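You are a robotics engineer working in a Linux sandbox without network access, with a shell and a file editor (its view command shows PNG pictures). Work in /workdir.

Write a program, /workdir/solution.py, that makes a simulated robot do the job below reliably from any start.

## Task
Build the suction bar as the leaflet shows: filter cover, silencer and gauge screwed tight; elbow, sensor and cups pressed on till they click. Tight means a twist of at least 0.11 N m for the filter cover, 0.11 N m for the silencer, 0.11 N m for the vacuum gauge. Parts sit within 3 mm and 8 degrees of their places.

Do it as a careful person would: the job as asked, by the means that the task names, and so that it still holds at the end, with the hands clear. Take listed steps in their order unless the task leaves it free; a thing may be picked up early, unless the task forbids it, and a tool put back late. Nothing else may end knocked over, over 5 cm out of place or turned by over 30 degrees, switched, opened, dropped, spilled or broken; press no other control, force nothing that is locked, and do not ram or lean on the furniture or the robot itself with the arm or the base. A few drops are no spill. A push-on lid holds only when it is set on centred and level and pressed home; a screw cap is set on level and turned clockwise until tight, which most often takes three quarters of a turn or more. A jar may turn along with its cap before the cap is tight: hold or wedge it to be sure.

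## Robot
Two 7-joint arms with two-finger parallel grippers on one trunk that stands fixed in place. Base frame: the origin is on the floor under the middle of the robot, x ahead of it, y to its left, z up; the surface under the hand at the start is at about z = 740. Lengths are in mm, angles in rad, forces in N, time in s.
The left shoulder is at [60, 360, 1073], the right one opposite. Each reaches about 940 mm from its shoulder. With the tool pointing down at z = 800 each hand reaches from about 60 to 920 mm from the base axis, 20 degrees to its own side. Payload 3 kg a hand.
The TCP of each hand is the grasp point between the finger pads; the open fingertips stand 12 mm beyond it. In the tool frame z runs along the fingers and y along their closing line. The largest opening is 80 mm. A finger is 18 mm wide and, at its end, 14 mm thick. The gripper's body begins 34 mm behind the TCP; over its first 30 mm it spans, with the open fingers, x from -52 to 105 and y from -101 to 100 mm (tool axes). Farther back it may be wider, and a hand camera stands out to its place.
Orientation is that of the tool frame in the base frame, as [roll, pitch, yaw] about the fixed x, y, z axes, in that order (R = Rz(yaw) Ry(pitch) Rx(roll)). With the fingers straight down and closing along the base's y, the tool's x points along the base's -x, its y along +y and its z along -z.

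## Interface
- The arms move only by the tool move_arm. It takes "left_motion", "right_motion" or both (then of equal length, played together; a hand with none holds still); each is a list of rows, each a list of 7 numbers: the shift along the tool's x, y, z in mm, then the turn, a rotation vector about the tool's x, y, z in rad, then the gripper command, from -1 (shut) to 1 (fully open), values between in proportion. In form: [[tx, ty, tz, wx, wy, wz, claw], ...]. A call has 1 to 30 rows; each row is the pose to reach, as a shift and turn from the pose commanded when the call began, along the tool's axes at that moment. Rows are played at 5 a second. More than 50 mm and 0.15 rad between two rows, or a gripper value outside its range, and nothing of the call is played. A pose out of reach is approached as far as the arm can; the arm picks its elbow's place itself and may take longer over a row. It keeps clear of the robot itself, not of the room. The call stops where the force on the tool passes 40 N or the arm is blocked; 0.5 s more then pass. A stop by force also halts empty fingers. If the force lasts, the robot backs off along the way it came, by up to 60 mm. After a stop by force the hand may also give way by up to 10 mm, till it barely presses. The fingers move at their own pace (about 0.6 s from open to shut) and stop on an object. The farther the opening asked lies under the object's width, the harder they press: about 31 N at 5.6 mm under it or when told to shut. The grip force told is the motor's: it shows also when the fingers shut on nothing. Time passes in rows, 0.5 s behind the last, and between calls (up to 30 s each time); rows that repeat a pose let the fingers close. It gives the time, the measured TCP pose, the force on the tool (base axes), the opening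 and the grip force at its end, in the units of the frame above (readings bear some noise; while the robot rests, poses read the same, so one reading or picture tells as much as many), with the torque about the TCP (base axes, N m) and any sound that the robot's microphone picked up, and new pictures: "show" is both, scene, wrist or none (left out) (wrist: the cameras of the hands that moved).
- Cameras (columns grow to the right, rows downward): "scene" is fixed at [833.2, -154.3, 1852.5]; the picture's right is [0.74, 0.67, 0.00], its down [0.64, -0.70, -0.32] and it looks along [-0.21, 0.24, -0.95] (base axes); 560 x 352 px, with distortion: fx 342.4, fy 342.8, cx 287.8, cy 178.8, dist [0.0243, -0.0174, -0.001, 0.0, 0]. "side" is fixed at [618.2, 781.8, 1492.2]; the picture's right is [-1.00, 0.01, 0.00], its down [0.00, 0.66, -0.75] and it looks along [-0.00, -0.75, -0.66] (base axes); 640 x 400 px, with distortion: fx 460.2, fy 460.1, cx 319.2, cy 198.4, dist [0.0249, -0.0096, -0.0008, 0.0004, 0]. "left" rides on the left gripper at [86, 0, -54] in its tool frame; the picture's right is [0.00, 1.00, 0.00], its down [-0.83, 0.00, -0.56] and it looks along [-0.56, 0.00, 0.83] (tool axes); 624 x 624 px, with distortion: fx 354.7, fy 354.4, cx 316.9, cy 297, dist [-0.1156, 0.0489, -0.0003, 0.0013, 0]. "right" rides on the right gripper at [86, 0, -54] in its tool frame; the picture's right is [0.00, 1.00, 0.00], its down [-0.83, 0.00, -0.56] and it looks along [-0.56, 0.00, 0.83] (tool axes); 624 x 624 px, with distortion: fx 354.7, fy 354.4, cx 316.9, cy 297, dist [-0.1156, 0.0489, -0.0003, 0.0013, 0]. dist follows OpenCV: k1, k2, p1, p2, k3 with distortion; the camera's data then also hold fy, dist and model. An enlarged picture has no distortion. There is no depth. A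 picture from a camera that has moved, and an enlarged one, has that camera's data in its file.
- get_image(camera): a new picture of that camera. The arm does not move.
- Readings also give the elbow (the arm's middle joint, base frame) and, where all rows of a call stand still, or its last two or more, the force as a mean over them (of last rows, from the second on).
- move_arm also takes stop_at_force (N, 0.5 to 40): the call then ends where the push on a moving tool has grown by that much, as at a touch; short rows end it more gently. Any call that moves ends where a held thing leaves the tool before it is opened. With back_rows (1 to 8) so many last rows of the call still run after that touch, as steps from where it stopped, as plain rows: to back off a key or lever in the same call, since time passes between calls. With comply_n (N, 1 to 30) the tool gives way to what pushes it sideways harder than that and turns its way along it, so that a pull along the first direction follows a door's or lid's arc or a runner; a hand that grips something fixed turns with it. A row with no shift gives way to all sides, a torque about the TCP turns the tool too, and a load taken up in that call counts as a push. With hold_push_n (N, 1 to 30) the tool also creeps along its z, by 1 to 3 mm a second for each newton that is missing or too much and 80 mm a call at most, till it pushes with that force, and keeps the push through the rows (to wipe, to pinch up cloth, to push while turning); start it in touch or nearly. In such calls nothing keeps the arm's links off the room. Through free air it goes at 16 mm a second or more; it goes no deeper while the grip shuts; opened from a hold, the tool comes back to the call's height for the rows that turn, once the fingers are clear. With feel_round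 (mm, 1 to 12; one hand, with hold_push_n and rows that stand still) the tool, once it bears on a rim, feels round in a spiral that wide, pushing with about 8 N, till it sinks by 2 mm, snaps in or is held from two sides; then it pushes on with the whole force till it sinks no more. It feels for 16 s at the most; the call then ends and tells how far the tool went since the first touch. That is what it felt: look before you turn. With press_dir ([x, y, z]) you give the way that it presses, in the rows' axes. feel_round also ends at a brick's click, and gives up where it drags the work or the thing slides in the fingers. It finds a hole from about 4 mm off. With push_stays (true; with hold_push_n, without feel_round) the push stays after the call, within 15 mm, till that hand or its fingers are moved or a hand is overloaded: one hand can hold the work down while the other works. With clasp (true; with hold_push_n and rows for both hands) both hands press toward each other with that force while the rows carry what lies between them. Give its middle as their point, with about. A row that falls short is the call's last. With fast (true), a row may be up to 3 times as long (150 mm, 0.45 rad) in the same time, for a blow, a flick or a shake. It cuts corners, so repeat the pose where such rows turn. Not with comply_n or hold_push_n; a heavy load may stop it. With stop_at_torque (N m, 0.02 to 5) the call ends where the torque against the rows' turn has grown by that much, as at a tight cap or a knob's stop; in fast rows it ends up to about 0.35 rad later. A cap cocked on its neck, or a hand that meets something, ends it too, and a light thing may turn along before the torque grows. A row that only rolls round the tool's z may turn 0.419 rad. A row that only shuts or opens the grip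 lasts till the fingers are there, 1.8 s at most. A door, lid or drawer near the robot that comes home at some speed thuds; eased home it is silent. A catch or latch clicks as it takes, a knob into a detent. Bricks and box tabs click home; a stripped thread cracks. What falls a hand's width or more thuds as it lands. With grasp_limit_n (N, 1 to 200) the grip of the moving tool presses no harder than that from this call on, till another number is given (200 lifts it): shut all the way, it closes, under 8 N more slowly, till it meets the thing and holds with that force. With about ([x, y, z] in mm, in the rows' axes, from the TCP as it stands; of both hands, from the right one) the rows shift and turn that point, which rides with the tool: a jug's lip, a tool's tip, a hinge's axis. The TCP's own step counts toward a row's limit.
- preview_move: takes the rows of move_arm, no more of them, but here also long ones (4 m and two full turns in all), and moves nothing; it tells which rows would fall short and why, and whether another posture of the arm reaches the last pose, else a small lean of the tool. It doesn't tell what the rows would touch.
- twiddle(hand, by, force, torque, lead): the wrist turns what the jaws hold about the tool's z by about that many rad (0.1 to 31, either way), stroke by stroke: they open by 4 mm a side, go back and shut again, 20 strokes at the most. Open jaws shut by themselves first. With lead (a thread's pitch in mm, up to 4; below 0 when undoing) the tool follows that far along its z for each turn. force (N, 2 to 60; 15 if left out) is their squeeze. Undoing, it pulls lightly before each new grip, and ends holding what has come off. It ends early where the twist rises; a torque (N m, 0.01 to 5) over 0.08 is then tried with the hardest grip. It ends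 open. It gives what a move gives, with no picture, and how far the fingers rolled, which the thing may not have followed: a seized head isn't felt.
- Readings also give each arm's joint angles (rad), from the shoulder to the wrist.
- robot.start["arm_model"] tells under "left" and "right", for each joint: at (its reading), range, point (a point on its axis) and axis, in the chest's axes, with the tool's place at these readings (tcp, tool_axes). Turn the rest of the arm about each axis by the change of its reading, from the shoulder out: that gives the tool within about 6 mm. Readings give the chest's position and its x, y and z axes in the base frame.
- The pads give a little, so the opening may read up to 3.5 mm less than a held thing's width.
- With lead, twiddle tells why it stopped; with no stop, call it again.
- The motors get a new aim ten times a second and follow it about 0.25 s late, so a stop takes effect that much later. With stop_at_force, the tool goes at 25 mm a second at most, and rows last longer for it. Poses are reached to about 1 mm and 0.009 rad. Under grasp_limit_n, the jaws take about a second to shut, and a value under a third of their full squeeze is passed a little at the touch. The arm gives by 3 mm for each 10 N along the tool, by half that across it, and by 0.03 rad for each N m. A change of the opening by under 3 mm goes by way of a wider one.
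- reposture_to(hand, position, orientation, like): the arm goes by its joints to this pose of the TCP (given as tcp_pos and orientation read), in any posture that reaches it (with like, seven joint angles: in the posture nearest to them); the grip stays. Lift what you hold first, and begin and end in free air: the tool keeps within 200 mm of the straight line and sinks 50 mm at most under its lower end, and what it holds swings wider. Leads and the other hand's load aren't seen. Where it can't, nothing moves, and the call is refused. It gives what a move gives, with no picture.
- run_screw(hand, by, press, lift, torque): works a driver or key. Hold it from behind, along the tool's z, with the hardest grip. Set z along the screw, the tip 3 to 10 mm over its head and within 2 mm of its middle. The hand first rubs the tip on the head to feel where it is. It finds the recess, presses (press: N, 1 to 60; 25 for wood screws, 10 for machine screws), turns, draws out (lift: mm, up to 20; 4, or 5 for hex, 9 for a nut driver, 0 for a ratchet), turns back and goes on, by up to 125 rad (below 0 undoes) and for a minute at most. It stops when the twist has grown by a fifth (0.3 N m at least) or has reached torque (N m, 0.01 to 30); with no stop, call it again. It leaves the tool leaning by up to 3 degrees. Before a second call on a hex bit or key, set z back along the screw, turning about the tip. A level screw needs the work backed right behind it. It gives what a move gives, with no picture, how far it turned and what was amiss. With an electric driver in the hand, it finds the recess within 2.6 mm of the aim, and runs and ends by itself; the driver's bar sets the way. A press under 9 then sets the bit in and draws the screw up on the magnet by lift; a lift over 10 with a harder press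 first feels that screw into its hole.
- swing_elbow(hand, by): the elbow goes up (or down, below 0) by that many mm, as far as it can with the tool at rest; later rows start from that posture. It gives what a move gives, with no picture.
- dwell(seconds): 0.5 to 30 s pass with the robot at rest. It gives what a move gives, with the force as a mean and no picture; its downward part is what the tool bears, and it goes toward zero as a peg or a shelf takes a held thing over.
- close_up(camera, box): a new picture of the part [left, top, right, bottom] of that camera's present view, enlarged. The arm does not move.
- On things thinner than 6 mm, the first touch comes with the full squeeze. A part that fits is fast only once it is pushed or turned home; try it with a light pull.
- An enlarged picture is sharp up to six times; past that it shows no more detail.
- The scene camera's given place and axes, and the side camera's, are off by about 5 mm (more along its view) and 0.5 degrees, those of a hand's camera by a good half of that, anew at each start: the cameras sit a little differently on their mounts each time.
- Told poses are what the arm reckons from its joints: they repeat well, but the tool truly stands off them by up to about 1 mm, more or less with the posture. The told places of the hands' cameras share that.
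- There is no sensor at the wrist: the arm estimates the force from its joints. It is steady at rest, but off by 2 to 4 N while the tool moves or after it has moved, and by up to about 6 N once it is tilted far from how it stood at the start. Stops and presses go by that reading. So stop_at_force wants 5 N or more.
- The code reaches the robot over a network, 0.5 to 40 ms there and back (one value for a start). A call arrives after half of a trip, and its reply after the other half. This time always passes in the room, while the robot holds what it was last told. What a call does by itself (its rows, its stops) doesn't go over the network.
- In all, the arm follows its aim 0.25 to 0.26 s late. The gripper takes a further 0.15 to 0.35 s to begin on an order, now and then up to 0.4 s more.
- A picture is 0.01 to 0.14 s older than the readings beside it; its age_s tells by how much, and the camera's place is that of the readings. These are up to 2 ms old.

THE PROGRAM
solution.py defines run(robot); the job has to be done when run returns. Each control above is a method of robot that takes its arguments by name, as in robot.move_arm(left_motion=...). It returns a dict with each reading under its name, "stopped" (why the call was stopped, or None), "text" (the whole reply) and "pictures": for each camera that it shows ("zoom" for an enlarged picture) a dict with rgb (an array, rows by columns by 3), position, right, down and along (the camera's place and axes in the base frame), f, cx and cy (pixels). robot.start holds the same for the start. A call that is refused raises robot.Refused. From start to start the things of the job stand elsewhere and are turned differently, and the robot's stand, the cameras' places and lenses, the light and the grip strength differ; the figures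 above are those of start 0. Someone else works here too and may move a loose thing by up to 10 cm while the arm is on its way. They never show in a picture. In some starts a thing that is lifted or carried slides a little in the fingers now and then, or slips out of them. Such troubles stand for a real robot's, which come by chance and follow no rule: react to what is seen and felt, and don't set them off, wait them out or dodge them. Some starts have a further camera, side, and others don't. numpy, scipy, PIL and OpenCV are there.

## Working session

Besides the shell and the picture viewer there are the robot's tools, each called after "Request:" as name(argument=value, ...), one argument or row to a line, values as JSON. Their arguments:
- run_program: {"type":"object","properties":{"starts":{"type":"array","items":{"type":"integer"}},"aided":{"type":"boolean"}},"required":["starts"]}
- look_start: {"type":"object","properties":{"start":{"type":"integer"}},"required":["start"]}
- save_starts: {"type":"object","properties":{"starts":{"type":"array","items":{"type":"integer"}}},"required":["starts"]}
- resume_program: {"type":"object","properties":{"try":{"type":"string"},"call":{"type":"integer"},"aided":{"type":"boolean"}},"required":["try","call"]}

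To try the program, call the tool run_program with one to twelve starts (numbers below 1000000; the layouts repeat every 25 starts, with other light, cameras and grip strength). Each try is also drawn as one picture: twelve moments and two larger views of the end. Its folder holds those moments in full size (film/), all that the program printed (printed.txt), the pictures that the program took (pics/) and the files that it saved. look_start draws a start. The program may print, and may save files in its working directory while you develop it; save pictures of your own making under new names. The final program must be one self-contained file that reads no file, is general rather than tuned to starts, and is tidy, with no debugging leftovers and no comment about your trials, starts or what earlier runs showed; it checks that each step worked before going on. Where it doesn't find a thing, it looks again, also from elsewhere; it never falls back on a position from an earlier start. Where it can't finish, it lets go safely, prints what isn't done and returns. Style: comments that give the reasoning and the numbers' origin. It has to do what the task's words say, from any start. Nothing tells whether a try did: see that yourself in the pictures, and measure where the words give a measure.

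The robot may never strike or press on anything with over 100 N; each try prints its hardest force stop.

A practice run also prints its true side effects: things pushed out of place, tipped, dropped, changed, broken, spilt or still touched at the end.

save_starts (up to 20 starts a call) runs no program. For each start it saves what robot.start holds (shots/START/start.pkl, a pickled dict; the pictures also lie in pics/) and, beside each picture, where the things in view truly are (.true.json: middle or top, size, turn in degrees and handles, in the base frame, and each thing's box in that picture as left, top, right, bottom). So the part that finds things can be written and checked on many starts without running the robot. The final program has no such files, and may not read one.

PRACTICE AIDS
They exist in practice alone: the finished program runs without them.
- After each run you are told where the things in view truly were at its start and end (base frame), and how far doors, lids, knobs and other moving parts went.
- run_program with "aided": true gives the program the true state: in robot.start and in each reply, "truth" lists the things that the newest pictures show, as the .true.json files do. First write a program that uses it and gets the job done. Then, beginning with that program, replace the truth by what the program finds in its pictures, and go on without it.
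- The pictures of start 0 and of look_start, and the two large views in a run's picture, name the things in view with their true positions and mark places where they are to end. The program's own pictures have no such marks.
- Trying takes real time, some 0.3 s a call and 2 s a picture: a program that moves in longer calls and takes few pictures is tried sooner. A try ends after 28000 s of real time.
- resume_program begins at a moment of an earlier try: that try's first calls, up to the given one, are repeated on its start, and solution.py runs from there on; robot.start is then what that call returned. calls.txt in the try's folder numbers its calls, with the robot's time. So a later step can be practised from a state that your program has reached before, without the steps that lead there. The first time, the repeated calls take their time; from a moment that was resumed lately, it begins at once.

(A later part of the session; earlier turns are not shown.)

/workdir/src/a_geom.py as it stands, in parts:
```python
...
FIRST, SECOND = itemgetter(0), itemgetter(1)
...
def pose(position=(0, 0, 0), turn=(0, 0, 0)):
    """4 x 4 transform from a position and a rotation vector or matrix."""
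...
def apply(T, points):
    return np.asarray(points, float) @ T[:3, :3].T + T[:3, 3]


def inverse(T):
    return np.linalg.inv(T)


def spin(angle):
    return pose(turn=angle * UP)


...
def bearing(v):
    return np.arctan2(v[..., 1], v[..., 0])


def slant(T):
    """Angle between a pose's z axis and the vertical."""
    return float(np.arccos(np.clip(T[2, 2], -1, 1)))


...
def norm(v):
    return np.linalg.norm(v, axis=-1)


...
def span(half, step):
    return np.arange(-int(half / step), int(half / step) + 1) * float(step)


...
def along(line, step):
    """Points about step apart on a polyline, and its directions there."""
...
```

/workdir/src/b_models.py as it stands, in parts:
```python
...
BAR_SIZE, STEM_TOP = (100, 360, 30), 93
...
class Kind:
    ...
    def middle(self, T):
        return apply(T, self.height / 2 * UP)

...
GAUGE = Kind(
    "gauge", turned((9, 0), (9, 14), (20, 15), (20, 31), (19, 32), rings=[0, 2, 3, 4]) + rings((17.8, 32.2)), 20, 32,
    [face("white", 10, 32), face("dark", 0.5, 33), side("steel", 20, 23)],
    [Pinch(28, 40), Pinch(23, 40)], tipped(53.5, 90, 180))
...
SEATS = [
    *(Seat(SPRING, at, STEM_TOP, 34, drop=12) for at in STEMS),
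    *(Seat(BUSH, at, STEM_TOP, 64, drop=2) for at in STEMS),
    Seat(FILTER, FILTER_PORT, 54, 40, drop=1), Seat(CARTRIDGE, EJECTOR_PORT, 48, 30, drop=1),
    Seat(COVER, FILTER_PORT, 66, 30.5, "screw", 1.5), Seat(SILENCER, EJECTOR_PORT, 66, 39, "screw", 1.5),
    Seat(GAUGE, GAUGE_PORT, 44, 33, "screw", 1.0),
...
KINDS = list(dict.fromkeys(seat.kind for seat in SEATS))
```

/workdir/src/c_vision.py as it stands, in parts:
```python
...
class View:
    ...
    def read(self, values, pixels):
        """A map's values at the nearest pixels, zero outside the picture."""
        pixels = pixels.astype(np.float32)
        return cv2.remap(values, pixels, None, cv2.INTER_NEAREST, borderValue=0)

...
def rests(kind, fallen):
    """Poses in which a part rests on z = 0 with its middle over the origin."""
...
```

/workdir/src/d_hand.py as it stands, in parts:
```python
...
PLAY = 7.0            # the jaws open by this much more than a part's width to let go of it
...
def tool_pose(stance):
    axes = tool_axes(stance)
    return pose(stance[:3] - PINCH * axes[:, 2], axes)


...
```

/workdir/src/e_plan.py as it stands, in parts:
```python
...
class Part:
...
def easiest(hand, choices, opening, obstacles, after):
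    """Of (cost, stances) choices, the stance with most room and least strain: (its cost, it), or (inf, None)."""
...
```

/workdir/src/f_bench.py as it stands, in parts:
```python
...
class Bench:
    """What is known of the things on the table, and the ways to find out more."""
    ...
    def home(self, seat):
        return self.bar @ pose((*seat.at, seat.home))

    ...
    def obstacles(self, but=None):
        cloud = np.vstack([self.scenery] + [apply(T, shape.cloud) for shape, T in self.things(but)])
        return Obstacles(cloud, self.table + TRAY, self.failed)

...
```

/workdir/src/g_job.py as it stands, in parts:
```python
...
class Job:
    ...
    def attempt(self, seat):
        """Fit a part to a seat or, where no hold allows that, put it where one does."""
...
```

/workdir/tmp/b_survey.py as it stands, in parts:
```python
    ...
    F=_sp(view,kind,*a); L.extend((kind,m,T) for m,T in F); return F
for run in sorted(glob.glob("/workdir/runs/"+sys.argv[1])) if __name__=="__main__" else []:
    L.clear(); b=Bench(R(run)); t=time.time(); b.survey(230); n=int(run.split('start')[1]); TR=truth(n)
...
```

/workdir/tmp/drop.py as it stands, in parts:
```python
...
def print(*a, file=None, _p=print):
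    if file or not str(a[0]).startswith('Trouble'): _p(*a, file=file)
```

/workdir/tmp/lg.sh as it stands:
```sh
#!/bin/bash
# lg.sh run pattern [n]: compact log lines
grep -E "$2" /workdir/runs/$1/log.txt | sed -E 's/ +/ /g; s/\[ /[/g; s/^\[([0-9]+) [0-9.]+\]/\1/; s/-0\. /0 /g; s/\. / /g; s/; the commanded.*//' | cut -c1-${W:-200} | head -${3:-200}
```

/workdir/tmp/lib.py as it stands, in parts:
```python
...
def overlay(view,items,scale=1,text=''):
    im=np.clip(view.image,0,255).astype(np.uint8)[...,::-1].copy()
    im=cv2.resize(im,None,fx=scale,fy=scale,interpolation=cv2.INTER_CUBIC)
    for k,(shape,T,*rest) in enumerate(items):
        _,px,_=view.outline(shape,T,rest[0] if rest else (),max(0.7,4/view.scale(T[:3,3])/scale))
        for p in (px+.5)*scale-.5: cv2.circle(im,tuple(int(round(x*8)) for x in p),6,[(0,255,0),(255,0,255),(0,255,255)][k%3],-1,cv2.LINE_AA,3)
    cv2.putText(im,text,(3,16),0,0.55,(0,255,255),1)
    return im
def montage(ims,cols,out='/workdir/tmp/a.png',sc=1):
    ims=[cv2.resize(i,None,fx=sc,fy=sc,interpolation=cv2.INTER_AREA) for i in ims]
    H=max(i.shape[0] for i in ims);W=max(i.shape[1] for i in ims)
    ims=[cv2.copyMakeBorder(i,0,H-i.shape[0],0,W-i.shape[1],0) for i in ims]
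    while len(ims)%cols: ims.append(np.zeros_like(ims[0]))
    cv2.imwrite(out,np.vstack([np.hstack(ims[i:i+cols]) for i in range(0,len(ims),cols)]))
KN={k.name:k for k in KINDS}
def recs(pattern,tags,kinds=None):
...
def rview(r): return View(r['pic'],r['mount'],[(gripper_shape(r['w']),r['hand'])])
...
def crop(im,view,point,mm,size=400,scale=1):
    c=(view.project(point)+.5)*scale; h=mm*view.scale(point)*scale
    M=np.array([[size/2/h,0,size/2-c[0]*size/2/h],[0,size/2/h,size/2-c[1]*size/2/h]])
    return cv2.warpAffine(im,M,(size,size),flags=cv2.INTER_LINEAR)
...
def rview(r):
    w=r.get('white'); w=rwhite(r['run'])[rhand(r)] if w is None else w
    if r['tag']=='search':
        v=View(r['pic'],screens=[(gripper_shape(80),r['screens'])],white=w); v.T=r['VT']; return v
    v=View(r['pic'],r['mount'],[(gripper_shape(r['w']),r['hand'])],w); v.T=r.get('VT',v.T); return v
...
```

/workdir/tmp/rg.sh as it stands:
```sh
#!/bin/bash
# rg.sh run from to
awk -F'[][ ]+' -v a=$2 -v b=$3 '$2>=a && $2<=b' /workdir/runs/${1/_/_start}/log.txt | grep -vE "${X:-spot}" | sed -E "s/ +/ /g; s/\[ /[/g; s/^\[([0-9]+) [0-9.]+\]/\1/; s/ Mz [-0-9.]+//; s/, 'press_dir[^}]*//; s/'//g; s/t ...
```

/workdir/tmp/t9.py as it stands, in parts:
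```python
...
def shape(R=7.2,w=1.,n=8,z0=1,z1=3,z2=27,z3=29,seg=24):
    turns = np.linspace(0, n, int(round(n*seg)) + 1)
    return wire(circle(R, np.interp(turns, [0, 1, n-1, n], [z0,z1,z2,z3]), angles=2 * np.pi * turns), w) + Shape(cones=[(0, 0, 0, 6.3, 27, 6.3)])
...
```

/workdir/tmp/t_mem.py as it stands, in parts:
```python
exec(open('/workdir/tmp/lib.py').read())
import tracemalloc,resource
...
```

View /workdir/tmp/a.png

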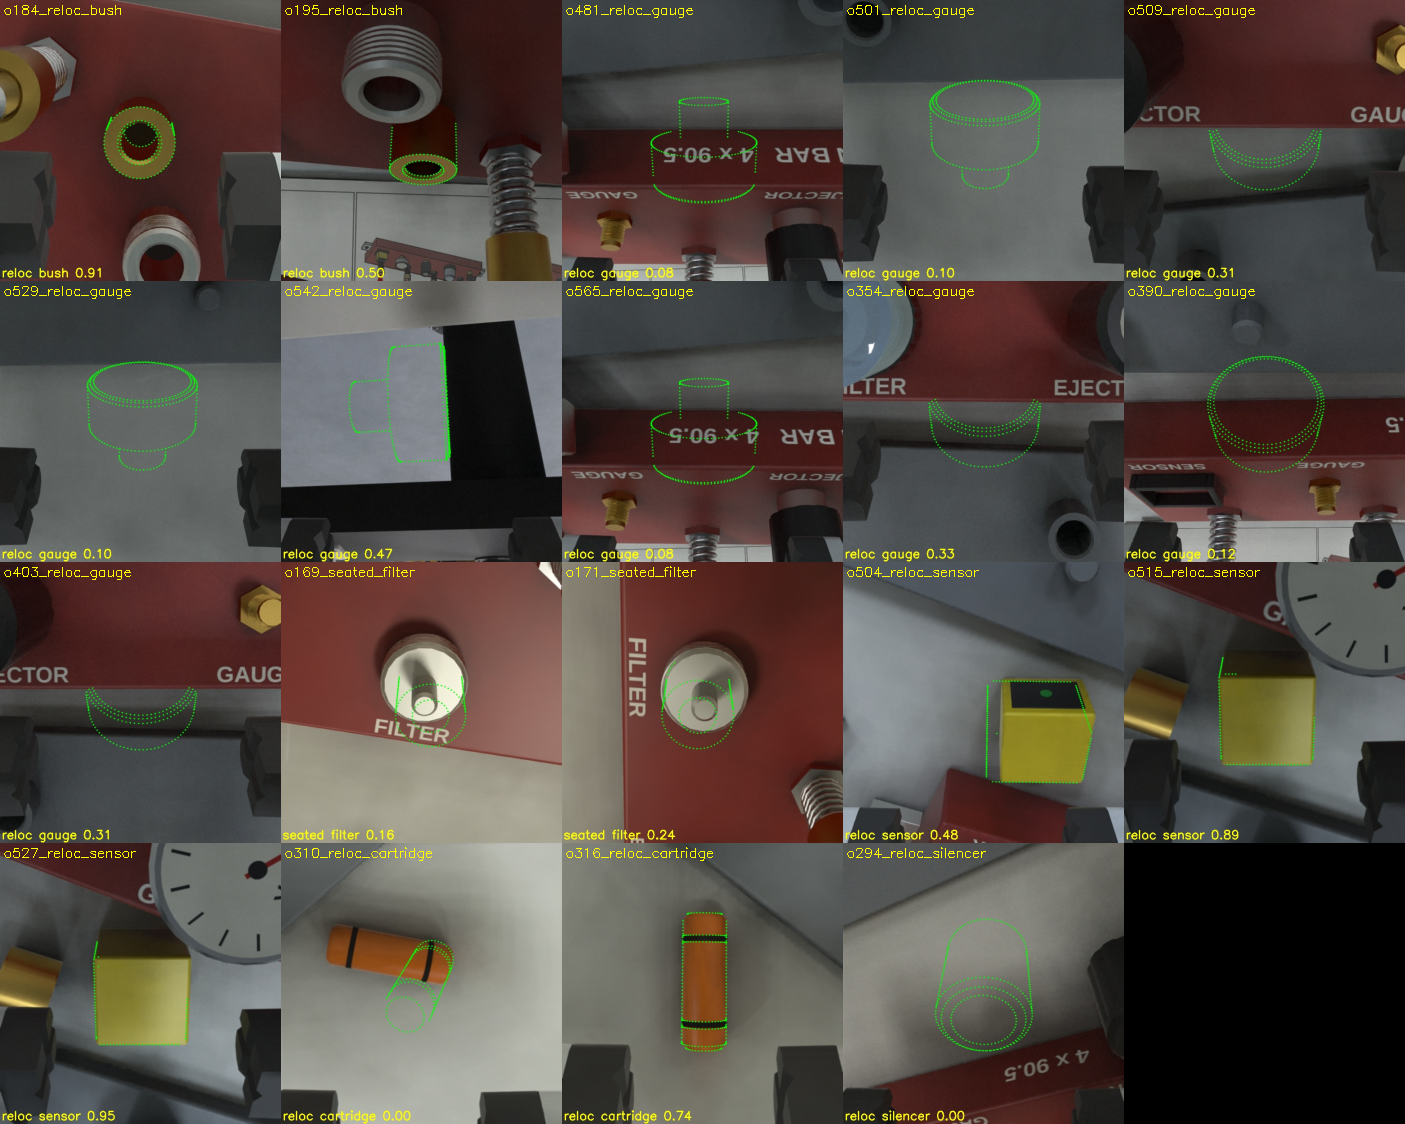

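```bash
cd /workdir && W=190 tmp/rg.sh 025_33 180 198; tmp/lg.sh 025_start33 'PLAN' 30 | sed -n 11,21p; echo; W=190 tmp/rg.sh 025_42 486 517
```

```text
180 mv l 3 [832.1 4.4 860.8] yaw 2.97 F [1.3 1.1 0.1] w 27.2 0.0 
181 SEATED bush True q 0.85 [-0.1 -0.1 -0.3] tilt 0.1 TRUE d [-0.5 0.5 0.7] tilt 0 vs 0
181 == SEAT 7 bush
181 PLAN right cost 16.1 [820.9 61.9 784.6] [190. 36.] w 20 uplean 36
182 mv l 15 [560.5 480.9 984.5] yaw -2.65 F [0.2 -0.5 0.1] w 27.2 0.0 
183 mv r 25 [818.1 61.8 837.7] yaw 0.17 F [-0.1 -0.5 2.3] w 33.9 0.0 
184 RELOC bush 0.91 [821.9 62.9 779.7] [1. 0.9 1.2 0. 0. 3. ] TRUE d [-0.9 -0.9 -0.7] tilt 0 vs 0
185 mv r 3 [818.8 62.3 827.6] yaw 0.17 F [-14.4 -10.7 27.5] w 32.5 0.1 
186 mv r 1 [819.6 62.2 827.9] yaw 0.16 F [-3.2 -3.6 7.9] w 34.7 0.0 {@force: 10.0} STOP the force on the tool passed its limit at 44 N (the readings are from 
186 TROUBLE the hand touched something on its way down
187 mv r 1 [819.4 62.1 827.9] yaw 0.16 F [1.5 0.2 0.9] w 33.9 0.1 {grasp_limit_n: 200} 
188 mv r 3 [819.8 62.8 866. ] yaw 0.21 F [-0.7 -0.1 2.9] w 33.9 0.1 
188 SEARCH bush True [821.9 62.9 779.7]
189 mv r 16 [558. -475.9 991.7] yaw -0.55 F [0.2 -0.2 0.2] w 33.9 0.0 
190 mv r 1 [559.8 -480. 984.3] yaw -0.55 F [0.1 -1.4 0.3] w 33.9 0.1 
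191 mv l 11 [775. 64.9 940.4] yaw 2.75 F [0.6 -0.6 0.8] w 80.1 0.1 
192 SEARCHED missing 0 [821.3 62.4 779.2] s0 TRUE d [-0.3 -0.4 -0.2] tilt 0 vs 0
192 == SEAT 7 bush
192 PLAN right cost 22.3 [821.3 62.4 785.2] [10. -30.] w 20 uplean -30
193 mv l 11 [560.3 479.1 983.4] yaw -2.91 F [0.2 0.1 0.2] w 80.1 0.1 
194 mv r 21 [819.6 62.4 837.9] yaw -2.96 F [0. -0.9 1.1] w 33.9 0.0 
195 RELOC bush 0.50 [821.8 62.5 779.6] [0.5 0.1 0.4 0. -0. -1.3] TRUE d [-0.8 -0.5 -0.6] tilt 0 vs 0
196 mv r 3 [819.6 63.2 829.4] yaw -2.97 F [-13.5 -10.9 28.3] w 32.5 0.2 
197 mv r 1 [820.7 63.2 829.9] yaw -2.97 F [-5.1 -2.3 6.6] w 34.7 0.1 {@force: 10.0} STOP the force on the tool passed its limit at 42 N (the readings are from 
197 TROUBLE the hand touched something on its way down
198 mv r 1 [820.2 63.4 829.8] yaw -2.97 F [-1.2 0.4 0.9] w 33.9 0.0 {grasp_limit_n: 200} 
166 PLAN left cost 2.9 [807 340.1 760.7] [0 -22.] w 20 uplean -22
181 PLAN right cost 16.1 [820.9 61.9 784.6] [190 36.] w 20 uplean 36
192 PLAN right cost 22.3 [821.3 62.4 785.2] [10 -30.] w 20 uplean -30
203 PLAN right cost 33.7 [820.8 61.9 784.7] [190 36.] w 20 uplean 36
215 PLAN right cost 41.5 [821.2 61.6 784.6] [10 -30.] w 20 uplean -30
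227 PLAN right cost 47.4 [821 62 782.6] [190 48.] w 20 uplean 48
240 PLAN right cost 57.2 [820.9 61.9 783 ] [190 42.] w 20 uplean 42
252 PLAN right cost 61.2 [821.1 61.8 782.6] [190 48.] w 20 uplean 48
264 PLAN right cost 72.5 [821.1 61.8 782.8] [190 48.] w 20 uplean 48
277 PLAN right cost 79.3 [821.5 61.9 782.9] [190 48.] w 20 uplean 48
289 PLAN right cost 88.6 [821.4 61.9 783 ] [190 48.] w 20 uplean 48

486 mv r 2 [710.3 3. 791.1] yaw -2.79 F [-1.2 0.4 1.5] w 29.7 20.4 {@force: 10.0} STOP F 
487 mv r 1 [709.9 2.6 790.4] yaw -2.79 F [-1.1 -0.3 -0.5] w 36.7 0.0 {grasp_limit_n: 200} 
488 mv r 3 [710.2 2.7 829.9] yaw -2.79 F [-0.2 0.7 -1.7] w 36.7 0.1 
488 SEARCH sensor True [657.2 -148.4 797.2]
489 mv r 8 [679. -210. 940.9] yaw -2.90 F [0.1 1. -1. ] w 79.9 0.0 
490 SEARCHED missing 0 [715.1 -134.8 756.3] s180 
490 == SEAT 13 sensor
490 PLAN right cost 44.0 [715.1 -134.8 749.2] [32.7 0. ] w 30 uplean 180
491 mv r 6 [715.2 -134.7 803.4] yaw -2.57 F [-1.7 1. -1. ] w 44.0 0.0 
492 RELOC sensor 0.97 [715.3 -134.3 755.8] [0.2 0.5 -0.5 -0. -0. -0.6] 
493 mv r 1 [715.5 -134.4 794.2] yaw -2.57 F [-1.6 -0.1 -0.5] w 44.0 0.1 
494 mv r 1 [714.9 -134.3 752.8] yaw -2.57 F [-0.4 -0.3 -0.1] w 44.0 0.2 {@force: 10.0} 
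495 mv r 1 [714.9 -134.3 752.8] yaw -2.57 F [-0.4 -0.3 -0.3] w 29.7 20.0 
496 mv r 2 [715. -135.2 777.7] yaw -2.57 F [0.3 1.2 -1.6] w 29.7 20.0 
497 HELD sensor tool d [0.6 0.1 0. ] swing 1.3 q 0.90 1s 
498 mv r 12 [709.9 7.8 790. ] yaw -2.79 F [-5.6 3.8 29.7] w 30.0 19.9 
499 mv r 1 [711.7 8.9 788.9] yaw -2.79 F [1.1 1.7 2.8] w 29.7 19.9 STOP the force on the tool passed its limit at 57 N (the readings are from 
499 TROUBLE the right hand did not get to its place (stopped in row 1 (right hand): the force on the tool passed its limit at 57 N (the readings are from after the stop); the commanded pose 
500 HELD sensor tool d [-0.6 0. -3.5] swing 357.4 q 0.84 1s 
501 mv r 2 [712. 9.3 789.1] yaw -2.79 F [0.8 1.3 2.3] w 29.7 19.6 {@force: 10.0} STOP F 
502 mv r 1 [711.5 8.2 788.4] yaw -2.79 F [0.5 0.1 -0.5] w 36.7 0.1 {grasp_limit_n: 200} 
503 mv r 3 [711. 7.6 827.8] yaw -2.79 F [0.2 1.7 -0.2] w 36.7 0.2 
503 SEARCH sensor True [711.7 9. 784.9]
504 mv r 15 [560.6 -479.9 983.3] yaw 2.74 F [-1.1 0. 0.7] w 36.7 0.0 
505 mv l 10 [679.2 50.3 939.7] yaw 2.68 F [-0.7 1.5 0.5] w 79.9 0.1 
506 SEARCHED missing 0 [729.7 24.4 752.2] s90 
506 == SEAT 13 sensor
506 PLAN left cost 44.1 [739.5 26.2 752.6] [-169.7 18. ] w 30 uplean 108
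507 mv l 22 [738.6 25.8 806.1] yaw 0.18 F [-0.6 -1.1 1.2] w 44.0 0.1 
508 RELOC sensor 0.73 [729.8 23.5 750.9] [31.6 4.7 -1.3 -0. 0. 179.7] 
509 mv l 30 [717.9 21.4 804.9] yaw -2.97 F [1.2 0.8 0.4] w 44.0 0.1 
510 mv l 3 [718. 21.8 782.9] yaw -2.97 F [-0.8 0.3 0.5] w 44.0 0.1 
511 mv l 1 [718.3 22.4 754.8] yaw -2.97 F [0.5 0.8 0.5] w 44.0 0.0 {@force: 10.0} 
512 mv l 1 [718.3 22.2 755. ] yaw -2.97 F [0.5 1. 0.6] w 29.7 20.0 
513 mv l 2 [718.1 23.1 779.7] yaw -2.97 F [0.5 -0.5 -2. ] w 29.7 19.8 
514 HELD sensor tool d [0.1 0.1 2.1] swing -2.8 q 0.71 4s 
515 mv l 29 [706.7 -1.9 800. ] yaw 0.70 F [-2.5 0.1 20.8] w 30.0 19.6 
516 mv l 1 [706.5 -1.5 794.1] yaw 0.69 F [-1.5 0.5 2.6] w 29.8 19.7 STOP the force on the tool passed its limit at 40 N (the readings are from 
516 TROUBLE the left hand did not get to its place (stopped in row 1 (left hand): the force on the tool passed its limit at 40 N (the readings are from after the stop); the commanded pose is
517 HELD sensor tool d [12.9 -0.5 -6.4] swing -14.6 q 0.77 4s 
```

```bash
cd /workdir && cat > tmp/t_see.py <<'E'
exec(open('/workdir/tmp/lib.py').read())
ims=[];keep=[]
for s in (32,33,34,35,36,39,40,42,43):
    R=recs(f'025_start{s}',['reloc']); last={}
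    for r in R:
        k=KN[r['kind']]; sl=np.degrees(slant(r['T']))
        if sl>30:
            keep.append(r)
            key=(r['kind'],round(sl/20))
            if last.get(key,0)<1 and not (k is GAUGE and s==33):
                last[key]=last.get(key,0)+1
                v=rview(r); im=crop(overlay(v,[]),v,k.middle(r['T']),max(k.radius,k.height/2)+12,200)
                cv2.putText(im,f"{s} {r['n']} s{sl:.0f}",(3,16),0,.5,(0,255,255),1); ims.append((KINDS.index(k),im))
    del R
pickle.dump(keep,open('/workdir/tmp/fallen_reloc.pkl','wb'));print(len(keep),len(ims))
montage([i for _,i in sorted(ims,key=FIRST)],7)
E
python tmp/t_see.py
```

```text
105 31
```

View /workdir/tmp/a.png

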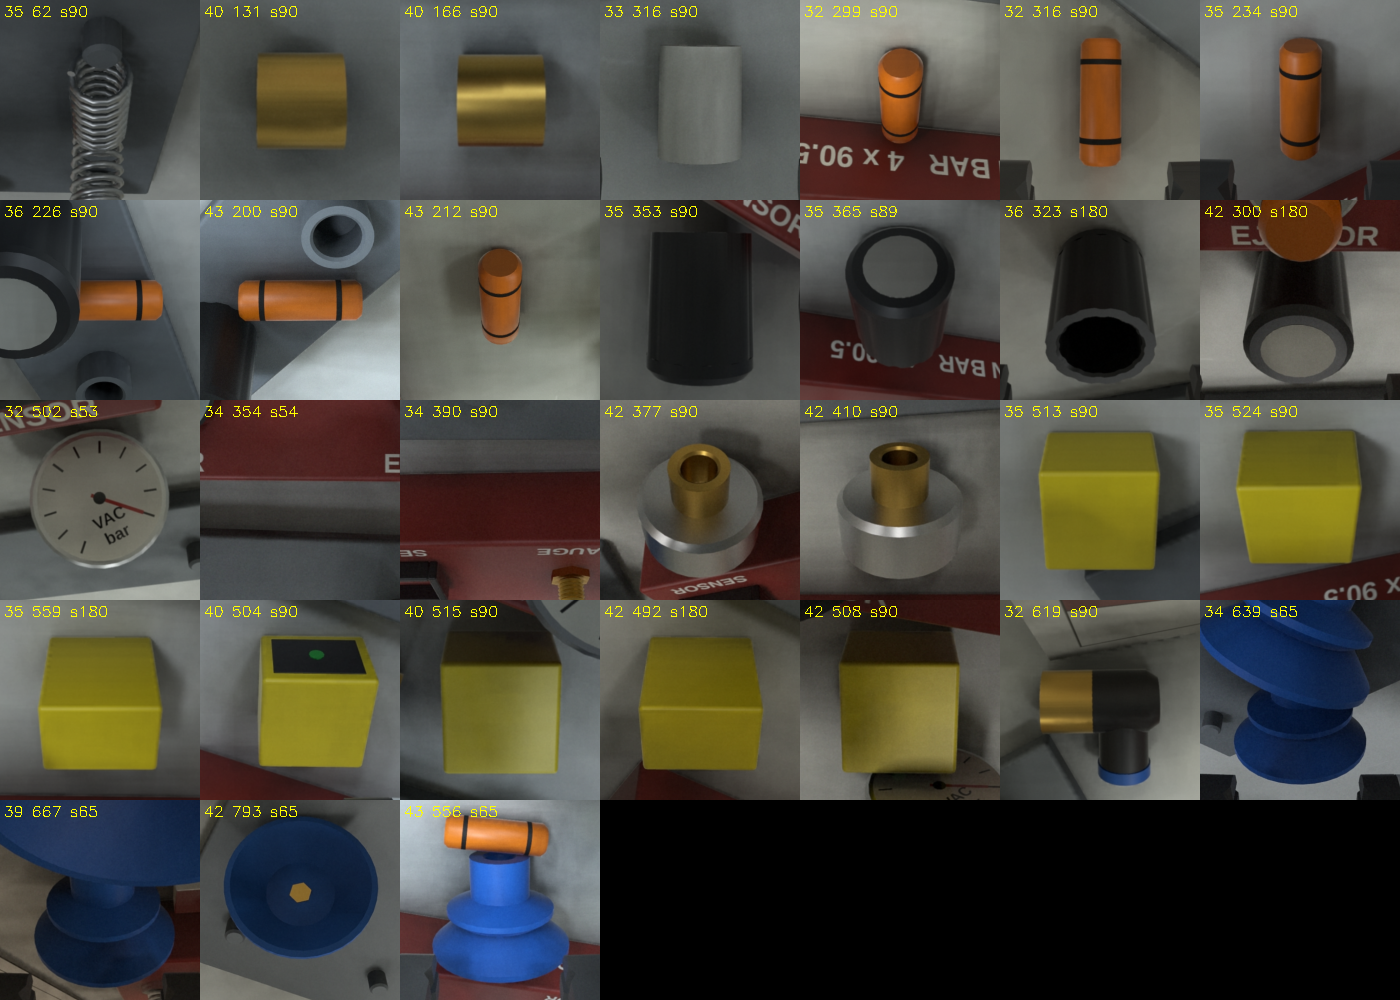

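```bash
cd /workdir && cp -r src tmp/src_025 && cat > tmp/mk_states.py <<'E'
exec(open('/workdir/tmp/lib.py').read())
S={}
for f in sorted(glob.glob('/workdir/runs/025*/rec.pkl')):
    R=[r for r in pickle.load(open(f,'rb')) if r['tag']=='state']
    r=R[0]; r['pic']=None; S[f.split('/')[-2]]=r; print(f,len(r['loose']),len(r['trays']),len(r['bare']))
pickle.dump(S,open('/workdir/tmp/states.pkl','wb'))
s=pickle.load(open('/workdir/shots/0/start.pkl','rb')); print(s['arm_model']['left']['point'][0],s['chest position'])
E
python tmp/mk_states.py; W=170 tmp/rg.sh 025_42 273 300; python - <<'E'
import pickle,glob
for i in range(25):
    s=pickle.load(open(f'/workdir/shots/{i}/start.pkl','rb')); print(s['chest position'],s['chest axes'][0][1],end='; ')
E
```

```text
/workdir/runs/025_start32/rec.pkl 19 3 5392
/workdir/runs/025_start33/rec.pkl 19 3 4984
/workdir/runs/025_start34/rec.pkl 19 3 4900
/workdir/runs/025_start35/rec.pkl 19 3 5226
/workdir/runs/025_start36/rec.pkl 19 3 5119
/workdir/runs/025_start39/rec.pkl 19 3 5007
/workdir/runs/025_start40/rec.pkl 19 3 5093
/workdir/runs/025_start42/rec.pkl 19 3 5036
/workdir/runs/025_start43/rec.pkl 19 3 5380
[60.0, 360.0, 0.0] [0.0, -0.1, 1072.8]
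273 DROP silencer at [657.9 -23.4 879.9]
273 TROUBLE the left hand did not get to its place (dropped on purpose)
274 mv l 1 [657.9 -23.4 879.9] yaw 2.58 F [-2. 1.3 -1.4] w 37.0 0.1 {grasp_limit_n: 200} 
275 mv l 3 [657.8 -23.1 919.4] yaw 2.58 F [-0.7 1. -1. ] w 37.0 0.0 
275 SEARCH silencer True [657.9 -23.4 875.9]
276 mv l 12 [559.7 480.1 985.1] yaw -2.91 F [-0.2 0. 0.9] w 37.0 0.1 
277 mv r 18 [677.6 -81.1 940.5] yaw -2.72 F [-0.9 -0.4 -0.2] w 79.8 0.1 
278 SEARCHED missing 0 [648.4 -27.3 764.7] s180 
278 == SEAT 11 silencer
278 PLAN right cost 40.4 [648.4 -27.3 755.7] [50. 0.] w 30 uplean -180
279 mv r 7 [648.7 -26.8 809.3] yaw -2.27 F [0.1 1. -0.4] w 43.8 0.0 
280 RELOC silencer 0.83 [648.6 -27.2 766.5] [0.3 0.2 -36.2 -0.4 180. -0. ] 
281 mv r 1 [648.5 -27.1 807.2] yaw -2.27 F [0.6 1.3 -0.3] w 43.8 0.1 
282 mv r 1 [648.3 -27.2 779.3] yaw -2.27 F [0.3 -1.2 -0.2] w 43.8 0.0 {@force: 10.0} 
283 mv r 1 [648.2 -27.2 779.2] yaw -2.27 F [0.4 -1.2 -0.4] w 28.8 20.3 
284 mv r 2 [647.7 -27.6 804.1] yaw -2.27 F [-0.8 0.3 -1.5] w 28.8 19.9 
285 HELD silencer tool d [-0. 0.7 -0.2] swing -0.0 q 0.82 1s 
286 mv r 9 [708.4 1.9 789. ] yaw -2.44 F [0.9 -0.2 -0.9] w 28.8 19.9 
287 mv r 8 [708.4 2.8 771.5] yaw -2.44 F [-0.3 0.2 -0.7] w 28.8 19.9 {@force: 7.0} STOP F 
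288 mv r 1 [707.5 2. 771.3] yaw -2.44 F [0. 0.9 -1.7] w 37.0 0.1 {grasp_limit_n: 200} 
289 mv r 3 [707.3 2.6 810.1] yaw -2.44 F [-0.5 0.2 -1.4] w 37.0 0.0 
289 DOWN [708.4 3.3 759. ] s0 [40.1 0. ]
289 == SEAT 11 silencer
289 PLAN left cost 0.6 [708.5 3.2 768. ] [-20. 0.] w 30 uplean -1
290 mv r 15 [560.5 -478.9 980.9] yaw 3.10 F [-0.6 1.1 -0.5] w 37.0 0.0 
291 mv r 1 [560. -481.6 985.6] yaw 3.10 F [-0.4 1. -1.1] w 37.0 0.1 
292 mv l 14 [711.1 3.8 822.8] yaw 2.80 F [0.9 0.8 -0.8] w 44.0 0.0 
293 mv l 1 [708.8 3.8 821.7] yaw 2.79 F [1.2 -1. 0.9] w 44.0 0.0 
294 RELOC silencer 0.00 [708.4 3.3 759. ] [0. 0. 0. -0. -0. 0.] 
294 TROUBLE it is no longer where it was
295 mv l 1 [708.8 3.6 821.8] yaw 2.79 F [1.3 -1. 1. ] w 44.0 0.1 {grasp_limit_n: 200} 
296 mv l 3 [708.4 4.1 861.2] yaw 2.79 F [-0.5 0.5 -0.1] w 44.0 0.1 
296 SEARCH silencer True [708.4 3.3 759. ]
297 mv l 3 [679.6 49. 939.9] yaw 2.67 F [-1.2 -0.5 -1.7] w 79.9 0.0 
298 SEARCHED missing 0 [733.7 51.9 755.6] s180 
298 == SEAT 11 silencer
298 PLAN left cost 40.9 [733.7 51.9 746.6] [-180. 0.] w 30 uplean 180
299 mv l 23 [733.8 52.5 801.7] yaw 0.00 F [0.6 0.3 0.5] w 44.0 0.1 
300 RELOC silencer 0.67 [733.4 52. 756.2] [-0.3 0. 0.6 0. 0.1 -6.9] 
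[0.0, -0.1, 1072.8] -0.0004; [0.0, 0.2, 1073.1] -0.0004; [0.0, -0.0, 1073.0] -0.0004; [0.1, -0.0, 1073.3] -0.0004; [-0.0, 0.1, 1072.8] 0.0; [0.1, 0.1, 1073.0] -0.0004; [-0.1, -0.0, 1073.1] -0.0004; [0.2, 0.1, 1072.9] -0.0004; [0.1, 0.1, 1073.0] -0.0004; [0.1, -0.1, 1072.9] -0.0004; [0.1, 0.0, 1073.0] -0.0004; [0.1, 0.1, 1073.1] 0.0; [-0.0, -0.0, 1073.1] -0.0004; [-0.3, -0.0, 1072.9] -0.0004; [0.1, 0.0, 1073.0] -0.0004; [0.0, -0.1, 1073.0] -0.0004; [0.0, -0.1, 1072.9] 0.0; [-0.2, -0.0, 1072.9] -0.0004; [0.0, -0.0, 1072.9] -0.0004; [0.0, -0.0, 1072.9] -0.0004; [-0.1, -0.0, 1073.1] 0.0; [0.0, -0.0, 1073.1] -0.0004; [-0.0, -0.1, 1073.0] 0.0; [0.0, 0.1, 1072.9] -0.0004; [0.0, -0.0, 1073.1] -0.0004; 
```

```bash
cd /workdir && cat tmp/ed.py && cat > tmp/b_plan.py <<'E'
# planner benchmark with ideal execution: b_plan.py N [kinds]
exec(open('/workdir/tmp/lib.py').read())
import collections,multiprocessing
S=list(pickle.load(open('/workdir/tmp/states.pkl','rb')).values())
class PH(Hand):
    stance=None
    def __init__(s,name):
        s.name=name; s.outward=1 if name=='left' else -1; s.shoulder=np.array([60,360*s.outward,1073.]); s.stance=np.array([560,480*s.outward,980,0,0.])
def scene(seed,kinds):
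    rng=np.random.default_rng(seed); st=S[rng.integers(len(S))]
    i=rng.choice([i for i,s in enumerate(SEATS) if not kinds or s.kind.name.split()[-1] in kinds]); seat=SEATS[i]; kind=seat.kind
    b=Bench.__new__(Bench); b.bar=st['bar']; b.scenery=st['scenery']; b.bare=st['bare']; b.trail={}; b.trays=st['trays']; b.failed=[]; b.hands=[PH('right'),PH('left')]
    b.loose=[Part(KN[n],T) for n,T in st['loose']]; b.fitted={}
    for s in SEATS[:i+1]:
        p=min([p for p in b.loose if p.kind is s.kind],key=lambda p:p.T[0,3]); b.loose.remove(p)
        if s is not seat: b.fitted[s]=Part(s.kind,b.home(s),s)
    a,c=p.T[:2,3],b.home(seat)[:2,3]
    way=along(np.c_[[a,(min(a[0],735),np.clip(a[1],-170,270)+.01),(735,c[1]),c],[0]*4],5)[0][:,:2]
    tree=KDTree(b.obstacles().cloud)
    R=rests(kind,True); R=[T for T in R if slant(T)>.1] if rng.random()<.8 else R[:1]
    sl=sorted({round(slant(T),2) for T in R}); w=np.array([.3 if x>3 else 1 for x in sl]); x=rng.choice(sl,p=w/w.sum()); R=[T for T in R if round(slant(T),2)==x]
    while True:
        T0=spin(rng.uniform(0,7))@R[rng.integers(len(R))]; at=way[rng.integers(len(way))]+rng.normal(0,35,2); d=rng.normal(0,1,2); d/=norm(d)
        for k in range(40):
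            q=np.r_[at+2*k*d,0]; lv=0
            for size,T in [(BAR_SIZE,b.bar),*b.trays]:
                if np.max(np.abs(apply(inverse(T),q)[:2])-np.divide(size[:2],2))<0: lv=size[2]
            T=pose((*q[:2],b.table+lv))@T0; pts=apply(T,kind.shape.cloud)
            cl=b.obstacles().cloud; cl=cl[(cl[:,2]>b.table+lv+1)&(norm(cl[:,:2]-q[:2])<60)]
            inside=any(((np.abs(apply(inverse(B),pts)[:,:2])<np.divide(size[:2],2)).all(1)&(pts[:,2]<b.table+size[2]-.5)).any() for size,B in [(BAR_SIZE,b.bar),*b.trays])
            if not inside and (not len(cl) or cdist(cl,pts).min()>3.5) and q[0]>540: break
        else: continue
        break
    b.loose.append(Part(kind,T)); return b,seat,b.loose[-1]
class Sim(Job):
    def __init__(s,b): s.bench=b; s.log=[]; s.grasp=None
    def pick(s,g,*a): s.bench.loose.remove(g.part); s.grasp=g; g.hand.stance=g.stance; s.log.append(f"{g.hand.name[0]} w{g.width:.0f} l{np.degrees(g.stance[4]):.0f} c{g.cost:.0f}"); s.used=g.part
    def set_down(s,destination):
        g=s.grasp; _,st=easiest(g.hand,destination(g.held,g.hand.stance[4]),g.width+PLAY,s.bench.obstacles(),g.hand.stance)
        T=tool_pose(st)@g.held; k=g.part.kind; g.hand.stance=st
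        R=[spin(a)@r for r in rests(k,True) for a in span(.13,.03)]
        r=min(R,key=lambda r:norm(r[:3,2]-T[:3,2])+.5*bool(k.period)*norm(r[:3,1]-T[:3,1]))
        s.log.append(f"down l{np.degrees(st[4]):.0f} s{np.degrees(slant(T)):.0f}"); s.bench.loose.append(Part(k,pose((*k.middle(T)[:2],s.bench.table))@r))
    def set_on(s,seat): raise StopIteration
def one(a):
    seed,kinds=a; b,seat,part=scene(seed,kinds); j=Sim(b); p0=part.middle; s0=np.degrees(slant(part.T)); y0=np.degrees(bearing(part.T[:3,2])); t=time.time()
    others=[p for p in b.loose if p.kind is seat.kind and p is not part]
    for p in others: p.kind=copy.copy(p.kind)
    ok=False
    for n in range(5):
        try: j.attempt(seat)
        except StopIteration: ok=True; break
        except Trouble as e: j.log.append(str(e)); break
    return seed,seat.kind.name.split()[-1],ok,n,p0,s0,y0,j.log,time.time()-t
if __name__=='__main__':
    N=int(sys.argv[1]); kinds=sys.argv[2:]
    out=multiprocessing.Pool(2).map(one,[(i,kinds) for i in range(N)],4)
    c=collections.defaultdict(list)
    for seed,k,ok,n,p,s,y,log,t in sorted(out,key=SECOND):
        c[k].append((ok,n))
        if not ok: print(seed,k,p.round().astype(int),f's{s:.0f} y{y:.0f}',' | '.join(log)[:110])
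    print({k:f'{sum(o for o,_ in v)}/{len(v)} n{np.mean([n for _,n in v]):.1f}' for k,v in c.items()},sum(o[2] for o in out)/N,'t',np.mean([o[-1] for o in out]))
E
time OMP_NUM_THREADS=1 python tmp/b_plan.py 120
```

```text
def sub(f,a,b,c=1):
    f='/workdir/src/'+f if '/' not in f else f
    import glob
    f=glob.glob(f+'*')[0]
    s=open(f).read(); assert a in s,(f,a); open(f,'w').write(s.replace(a,b,c))
def between(f,a,b,new):
    """replace from the start of a up to (not including) b"""
    import glob
    f=glob.glob(('/workdir/src/'+f if '/' not in f else f)+'*')[0]
    s=open(f).read(); i=s.index(a); j=s.index(b,i+len(a)) if b else len(s); open(f,'w').write(s[:i]+new+s[j:])
18 bush [857 -78 779] s90 y-162 no hand can take it where it lies
30 bush [876 153 749] s90 y133 no hand can take it where it lies
35 bush [795 266 757] s90 y-160 l w18 l0 c43 | down l0 s90 | l w18 l0 c42 | down l0 s90 | l w18 l0 c42 | down l0 s90 | l w18 l0 c42 | down l0 
54 bush [699 383 757] s90 y-38 l w18 l0 c46 | down l0 s90 | l w18 l0 c42 | down l0 s90 | l w18 l0 c42 | down l0 s90 | l w18 l0 c42 | down l0 
61 bush [702 114 749] s90 y164 l w20 l6 c43 | down l6 s90 | l w20 l6 c41 | down l6 s90 | l w20 l6 c40 | down l6 s90 | l w20 l6 c40 | down l6 
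70 bush [684 -36 757] s90 y147 no hand can take it where it lies
71 bush [731 273 749] s90 y-60 l w18 l6 c44 | down l6 s90 | l w18 l6 c42 | down l6 s90 | l w18 l6 c42 | down l6 s90 | l w18 l6 c42 | down l6 
90 bush [735  29 749] s90 y168 l w20 l0 c41 | down l0 s90 | l w20 l0 c40 | down l0 s90 | l w20 l0 c40 | down l0 s90 | l w20 l0 c40 | down l0 
26 cartridge [738  77 745] s90 y16 r w12 l-16 c49 | down l-16 s90 | r w12 l-8 c43 | down l-8 s90 | l w12 l0 c41 | down l0 s90 | l w12 l0 c40 | do
16 cover [721 151 758] s92 y-40 l w35 l-22 c49 | down l-22 s92 | l w35 l-8 c40 | down l-8 s92 | l w35 l0 c40 | down l0 s92 | l w35 l0 c40 | do
45 cover [719 153 757] s92 y-19 l w35 l12 c43 | down l12 s92 | r w35 l0 c41 | down l0 s92 | r w35 l0 c40 | down l0 s92 | r w35 l0 c40 | down l
87 cover [851 118 787] s92 y151 no hand can take it where it lies
89 cover [728 142 757] s92 y83 l w42 l6 c44 | down l6 s92 | l w42 l0 c43 | down l0 s92 | l w42 l0 c43 | down l0 s92 | l w42 l0 c43 | down l0 
41 cup [727 109 757] s66 y54 no hand can take it where it lies
46 cup [738  97 757] s66 y114 no hand can take it where it lies
64 cup [804   8 787] s66 y128 no hand can take it where it lies
74 cup [724 -88 765] s66 y103 no hand can take it where it lies
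93 cup [709  67 757] s65 y-36 l w22 l-16 c42 | down l-16 s65 | l w22 l-8 c42 | down l-8 s66 | l w22 l-8 c42 | down l-8 s66 | l w22 l-8 c42 |
98 cup [886  95 757] s0 y0 no hand can take it where it lies
100 cup [881 -44 756] s66 y47 no hand can take it where it lies
104 cup [ 732 -110  756] s66 y95 no hand can take it where it lies
119 cup [730 -65 757] s180 y-122 l w22 l48 c19 | down l-32 s100 | l w22 l-8 c42 | down l-8 s66 | l w22 l-8 c42 | down l-8 s66 | l w22 l-8 c42 |
47 elbow [748 170 747] s90 y-93 l w30 l-22 c51 | down l-22 s90 | l w30 l-16 c46 | down l-16 s90 | l w30 l-16 c46 | down l-16 s90 | l w30 l-16 
77 elbow [706 157 756] s52 y-61 l w16 l18 c11 | down l-27 s7 | l w16 l-8 c1 | down l-8 s0 | l w16 l-8 c1 | down l-8 s0 | l w16 l-8 c1 | down l
33 filter [760 135 779] s90 y102 l w26 l0 c44 | down l0 s90 | l w26 l0 c42 | down l0 s90 | l w26 l0 c42 | down l0 s90 | l w26 l0 c42 | down l0 
40 sensor [ 715 -114  755] s180 y9 r w30 l-16 c44 | down l-16 s180 | r w30 l-16 c41 | down l-16 s180 | r w30 l-16 c41 | down l-16 s180 | r w30 l-
56 sensor [763 -83 785] s180 y111 r w30 l-16 c54 | down l-16 s180 | r w30 l0 c40 | down l0 s180 | r w30 l0 c40 | down l0 s180 | r w30 l0 c40 | d
80 sensor [831 -52 780] s90 y-136 no hand can take it where it lies
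96 sensor [ 802 -125  780] s90 y93 r w30 l6 c53 | down l6 s90 | r w30 l0 c40 | down l0 s90 | r w30 l0 c40 | down l0 s90 | r w30 l0 c40 | down l0 
114 sensor [ 786 -162  755] s90 y12 r w32 l0 c58 | down l0 s90 | r w32 l0 c46 | down l0 s90 | r w32 l0 c46 | down l0 s90 | r w32 l0 c46 | down l0 
52 silencer [707  55 754] s90 y11 r w30 l0 c40 | down l0 s90 | r w30 l0 c40 | down l0 s90 | r w30 l0 c40 | down l0 s90 | r w30 l0 c40 | down l0 
62 silencer [632 -17 766] s180 y-65 l w30 l0 c40 | down l0 s180 | l w30 l0 c40 | down l0 s180 | l w30 l0 c40 | down l0 s180 | l w30 l0 c40 | down 
69 silencer [802  84 788] s180 y115 l w30 l12 c45 | down l12 s180 | r w30 l0 c41 | down l0 s180 | r w30 l0 c41 | down l0 s180 | r w30 l0 c41 | dow
86 silencer [713  53 754] s90 y-31 r w38 l-8 c47 | down l-8 s90 | r w38 l0 c43 | down l0 s90 | r w38 l0 c43 | down l0 s90 | r w38 l0 c43 | down l
36 spring [740  31 747] s90 y-48 no hand can take it where it lies
{'bush': '18/26 n0.8', 'cartridge': '6/7 n1.0', 'cover': '4/8 n1.6', 'cup': '22/31 n0.4', 'elbow': '3/5 n2.0', 'filter': '1/2 n2.5', 'gauge': '6/6 n1.5', 'sensor': '6/11 n1.8', 'silencer': '3/7 n2.4', 'spring': '16/17 n0.2'} 0.7083333333333334 t 3.4103849112987517
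real	3m29.984s
user	6m44.411s
sys	0m0.315s
```

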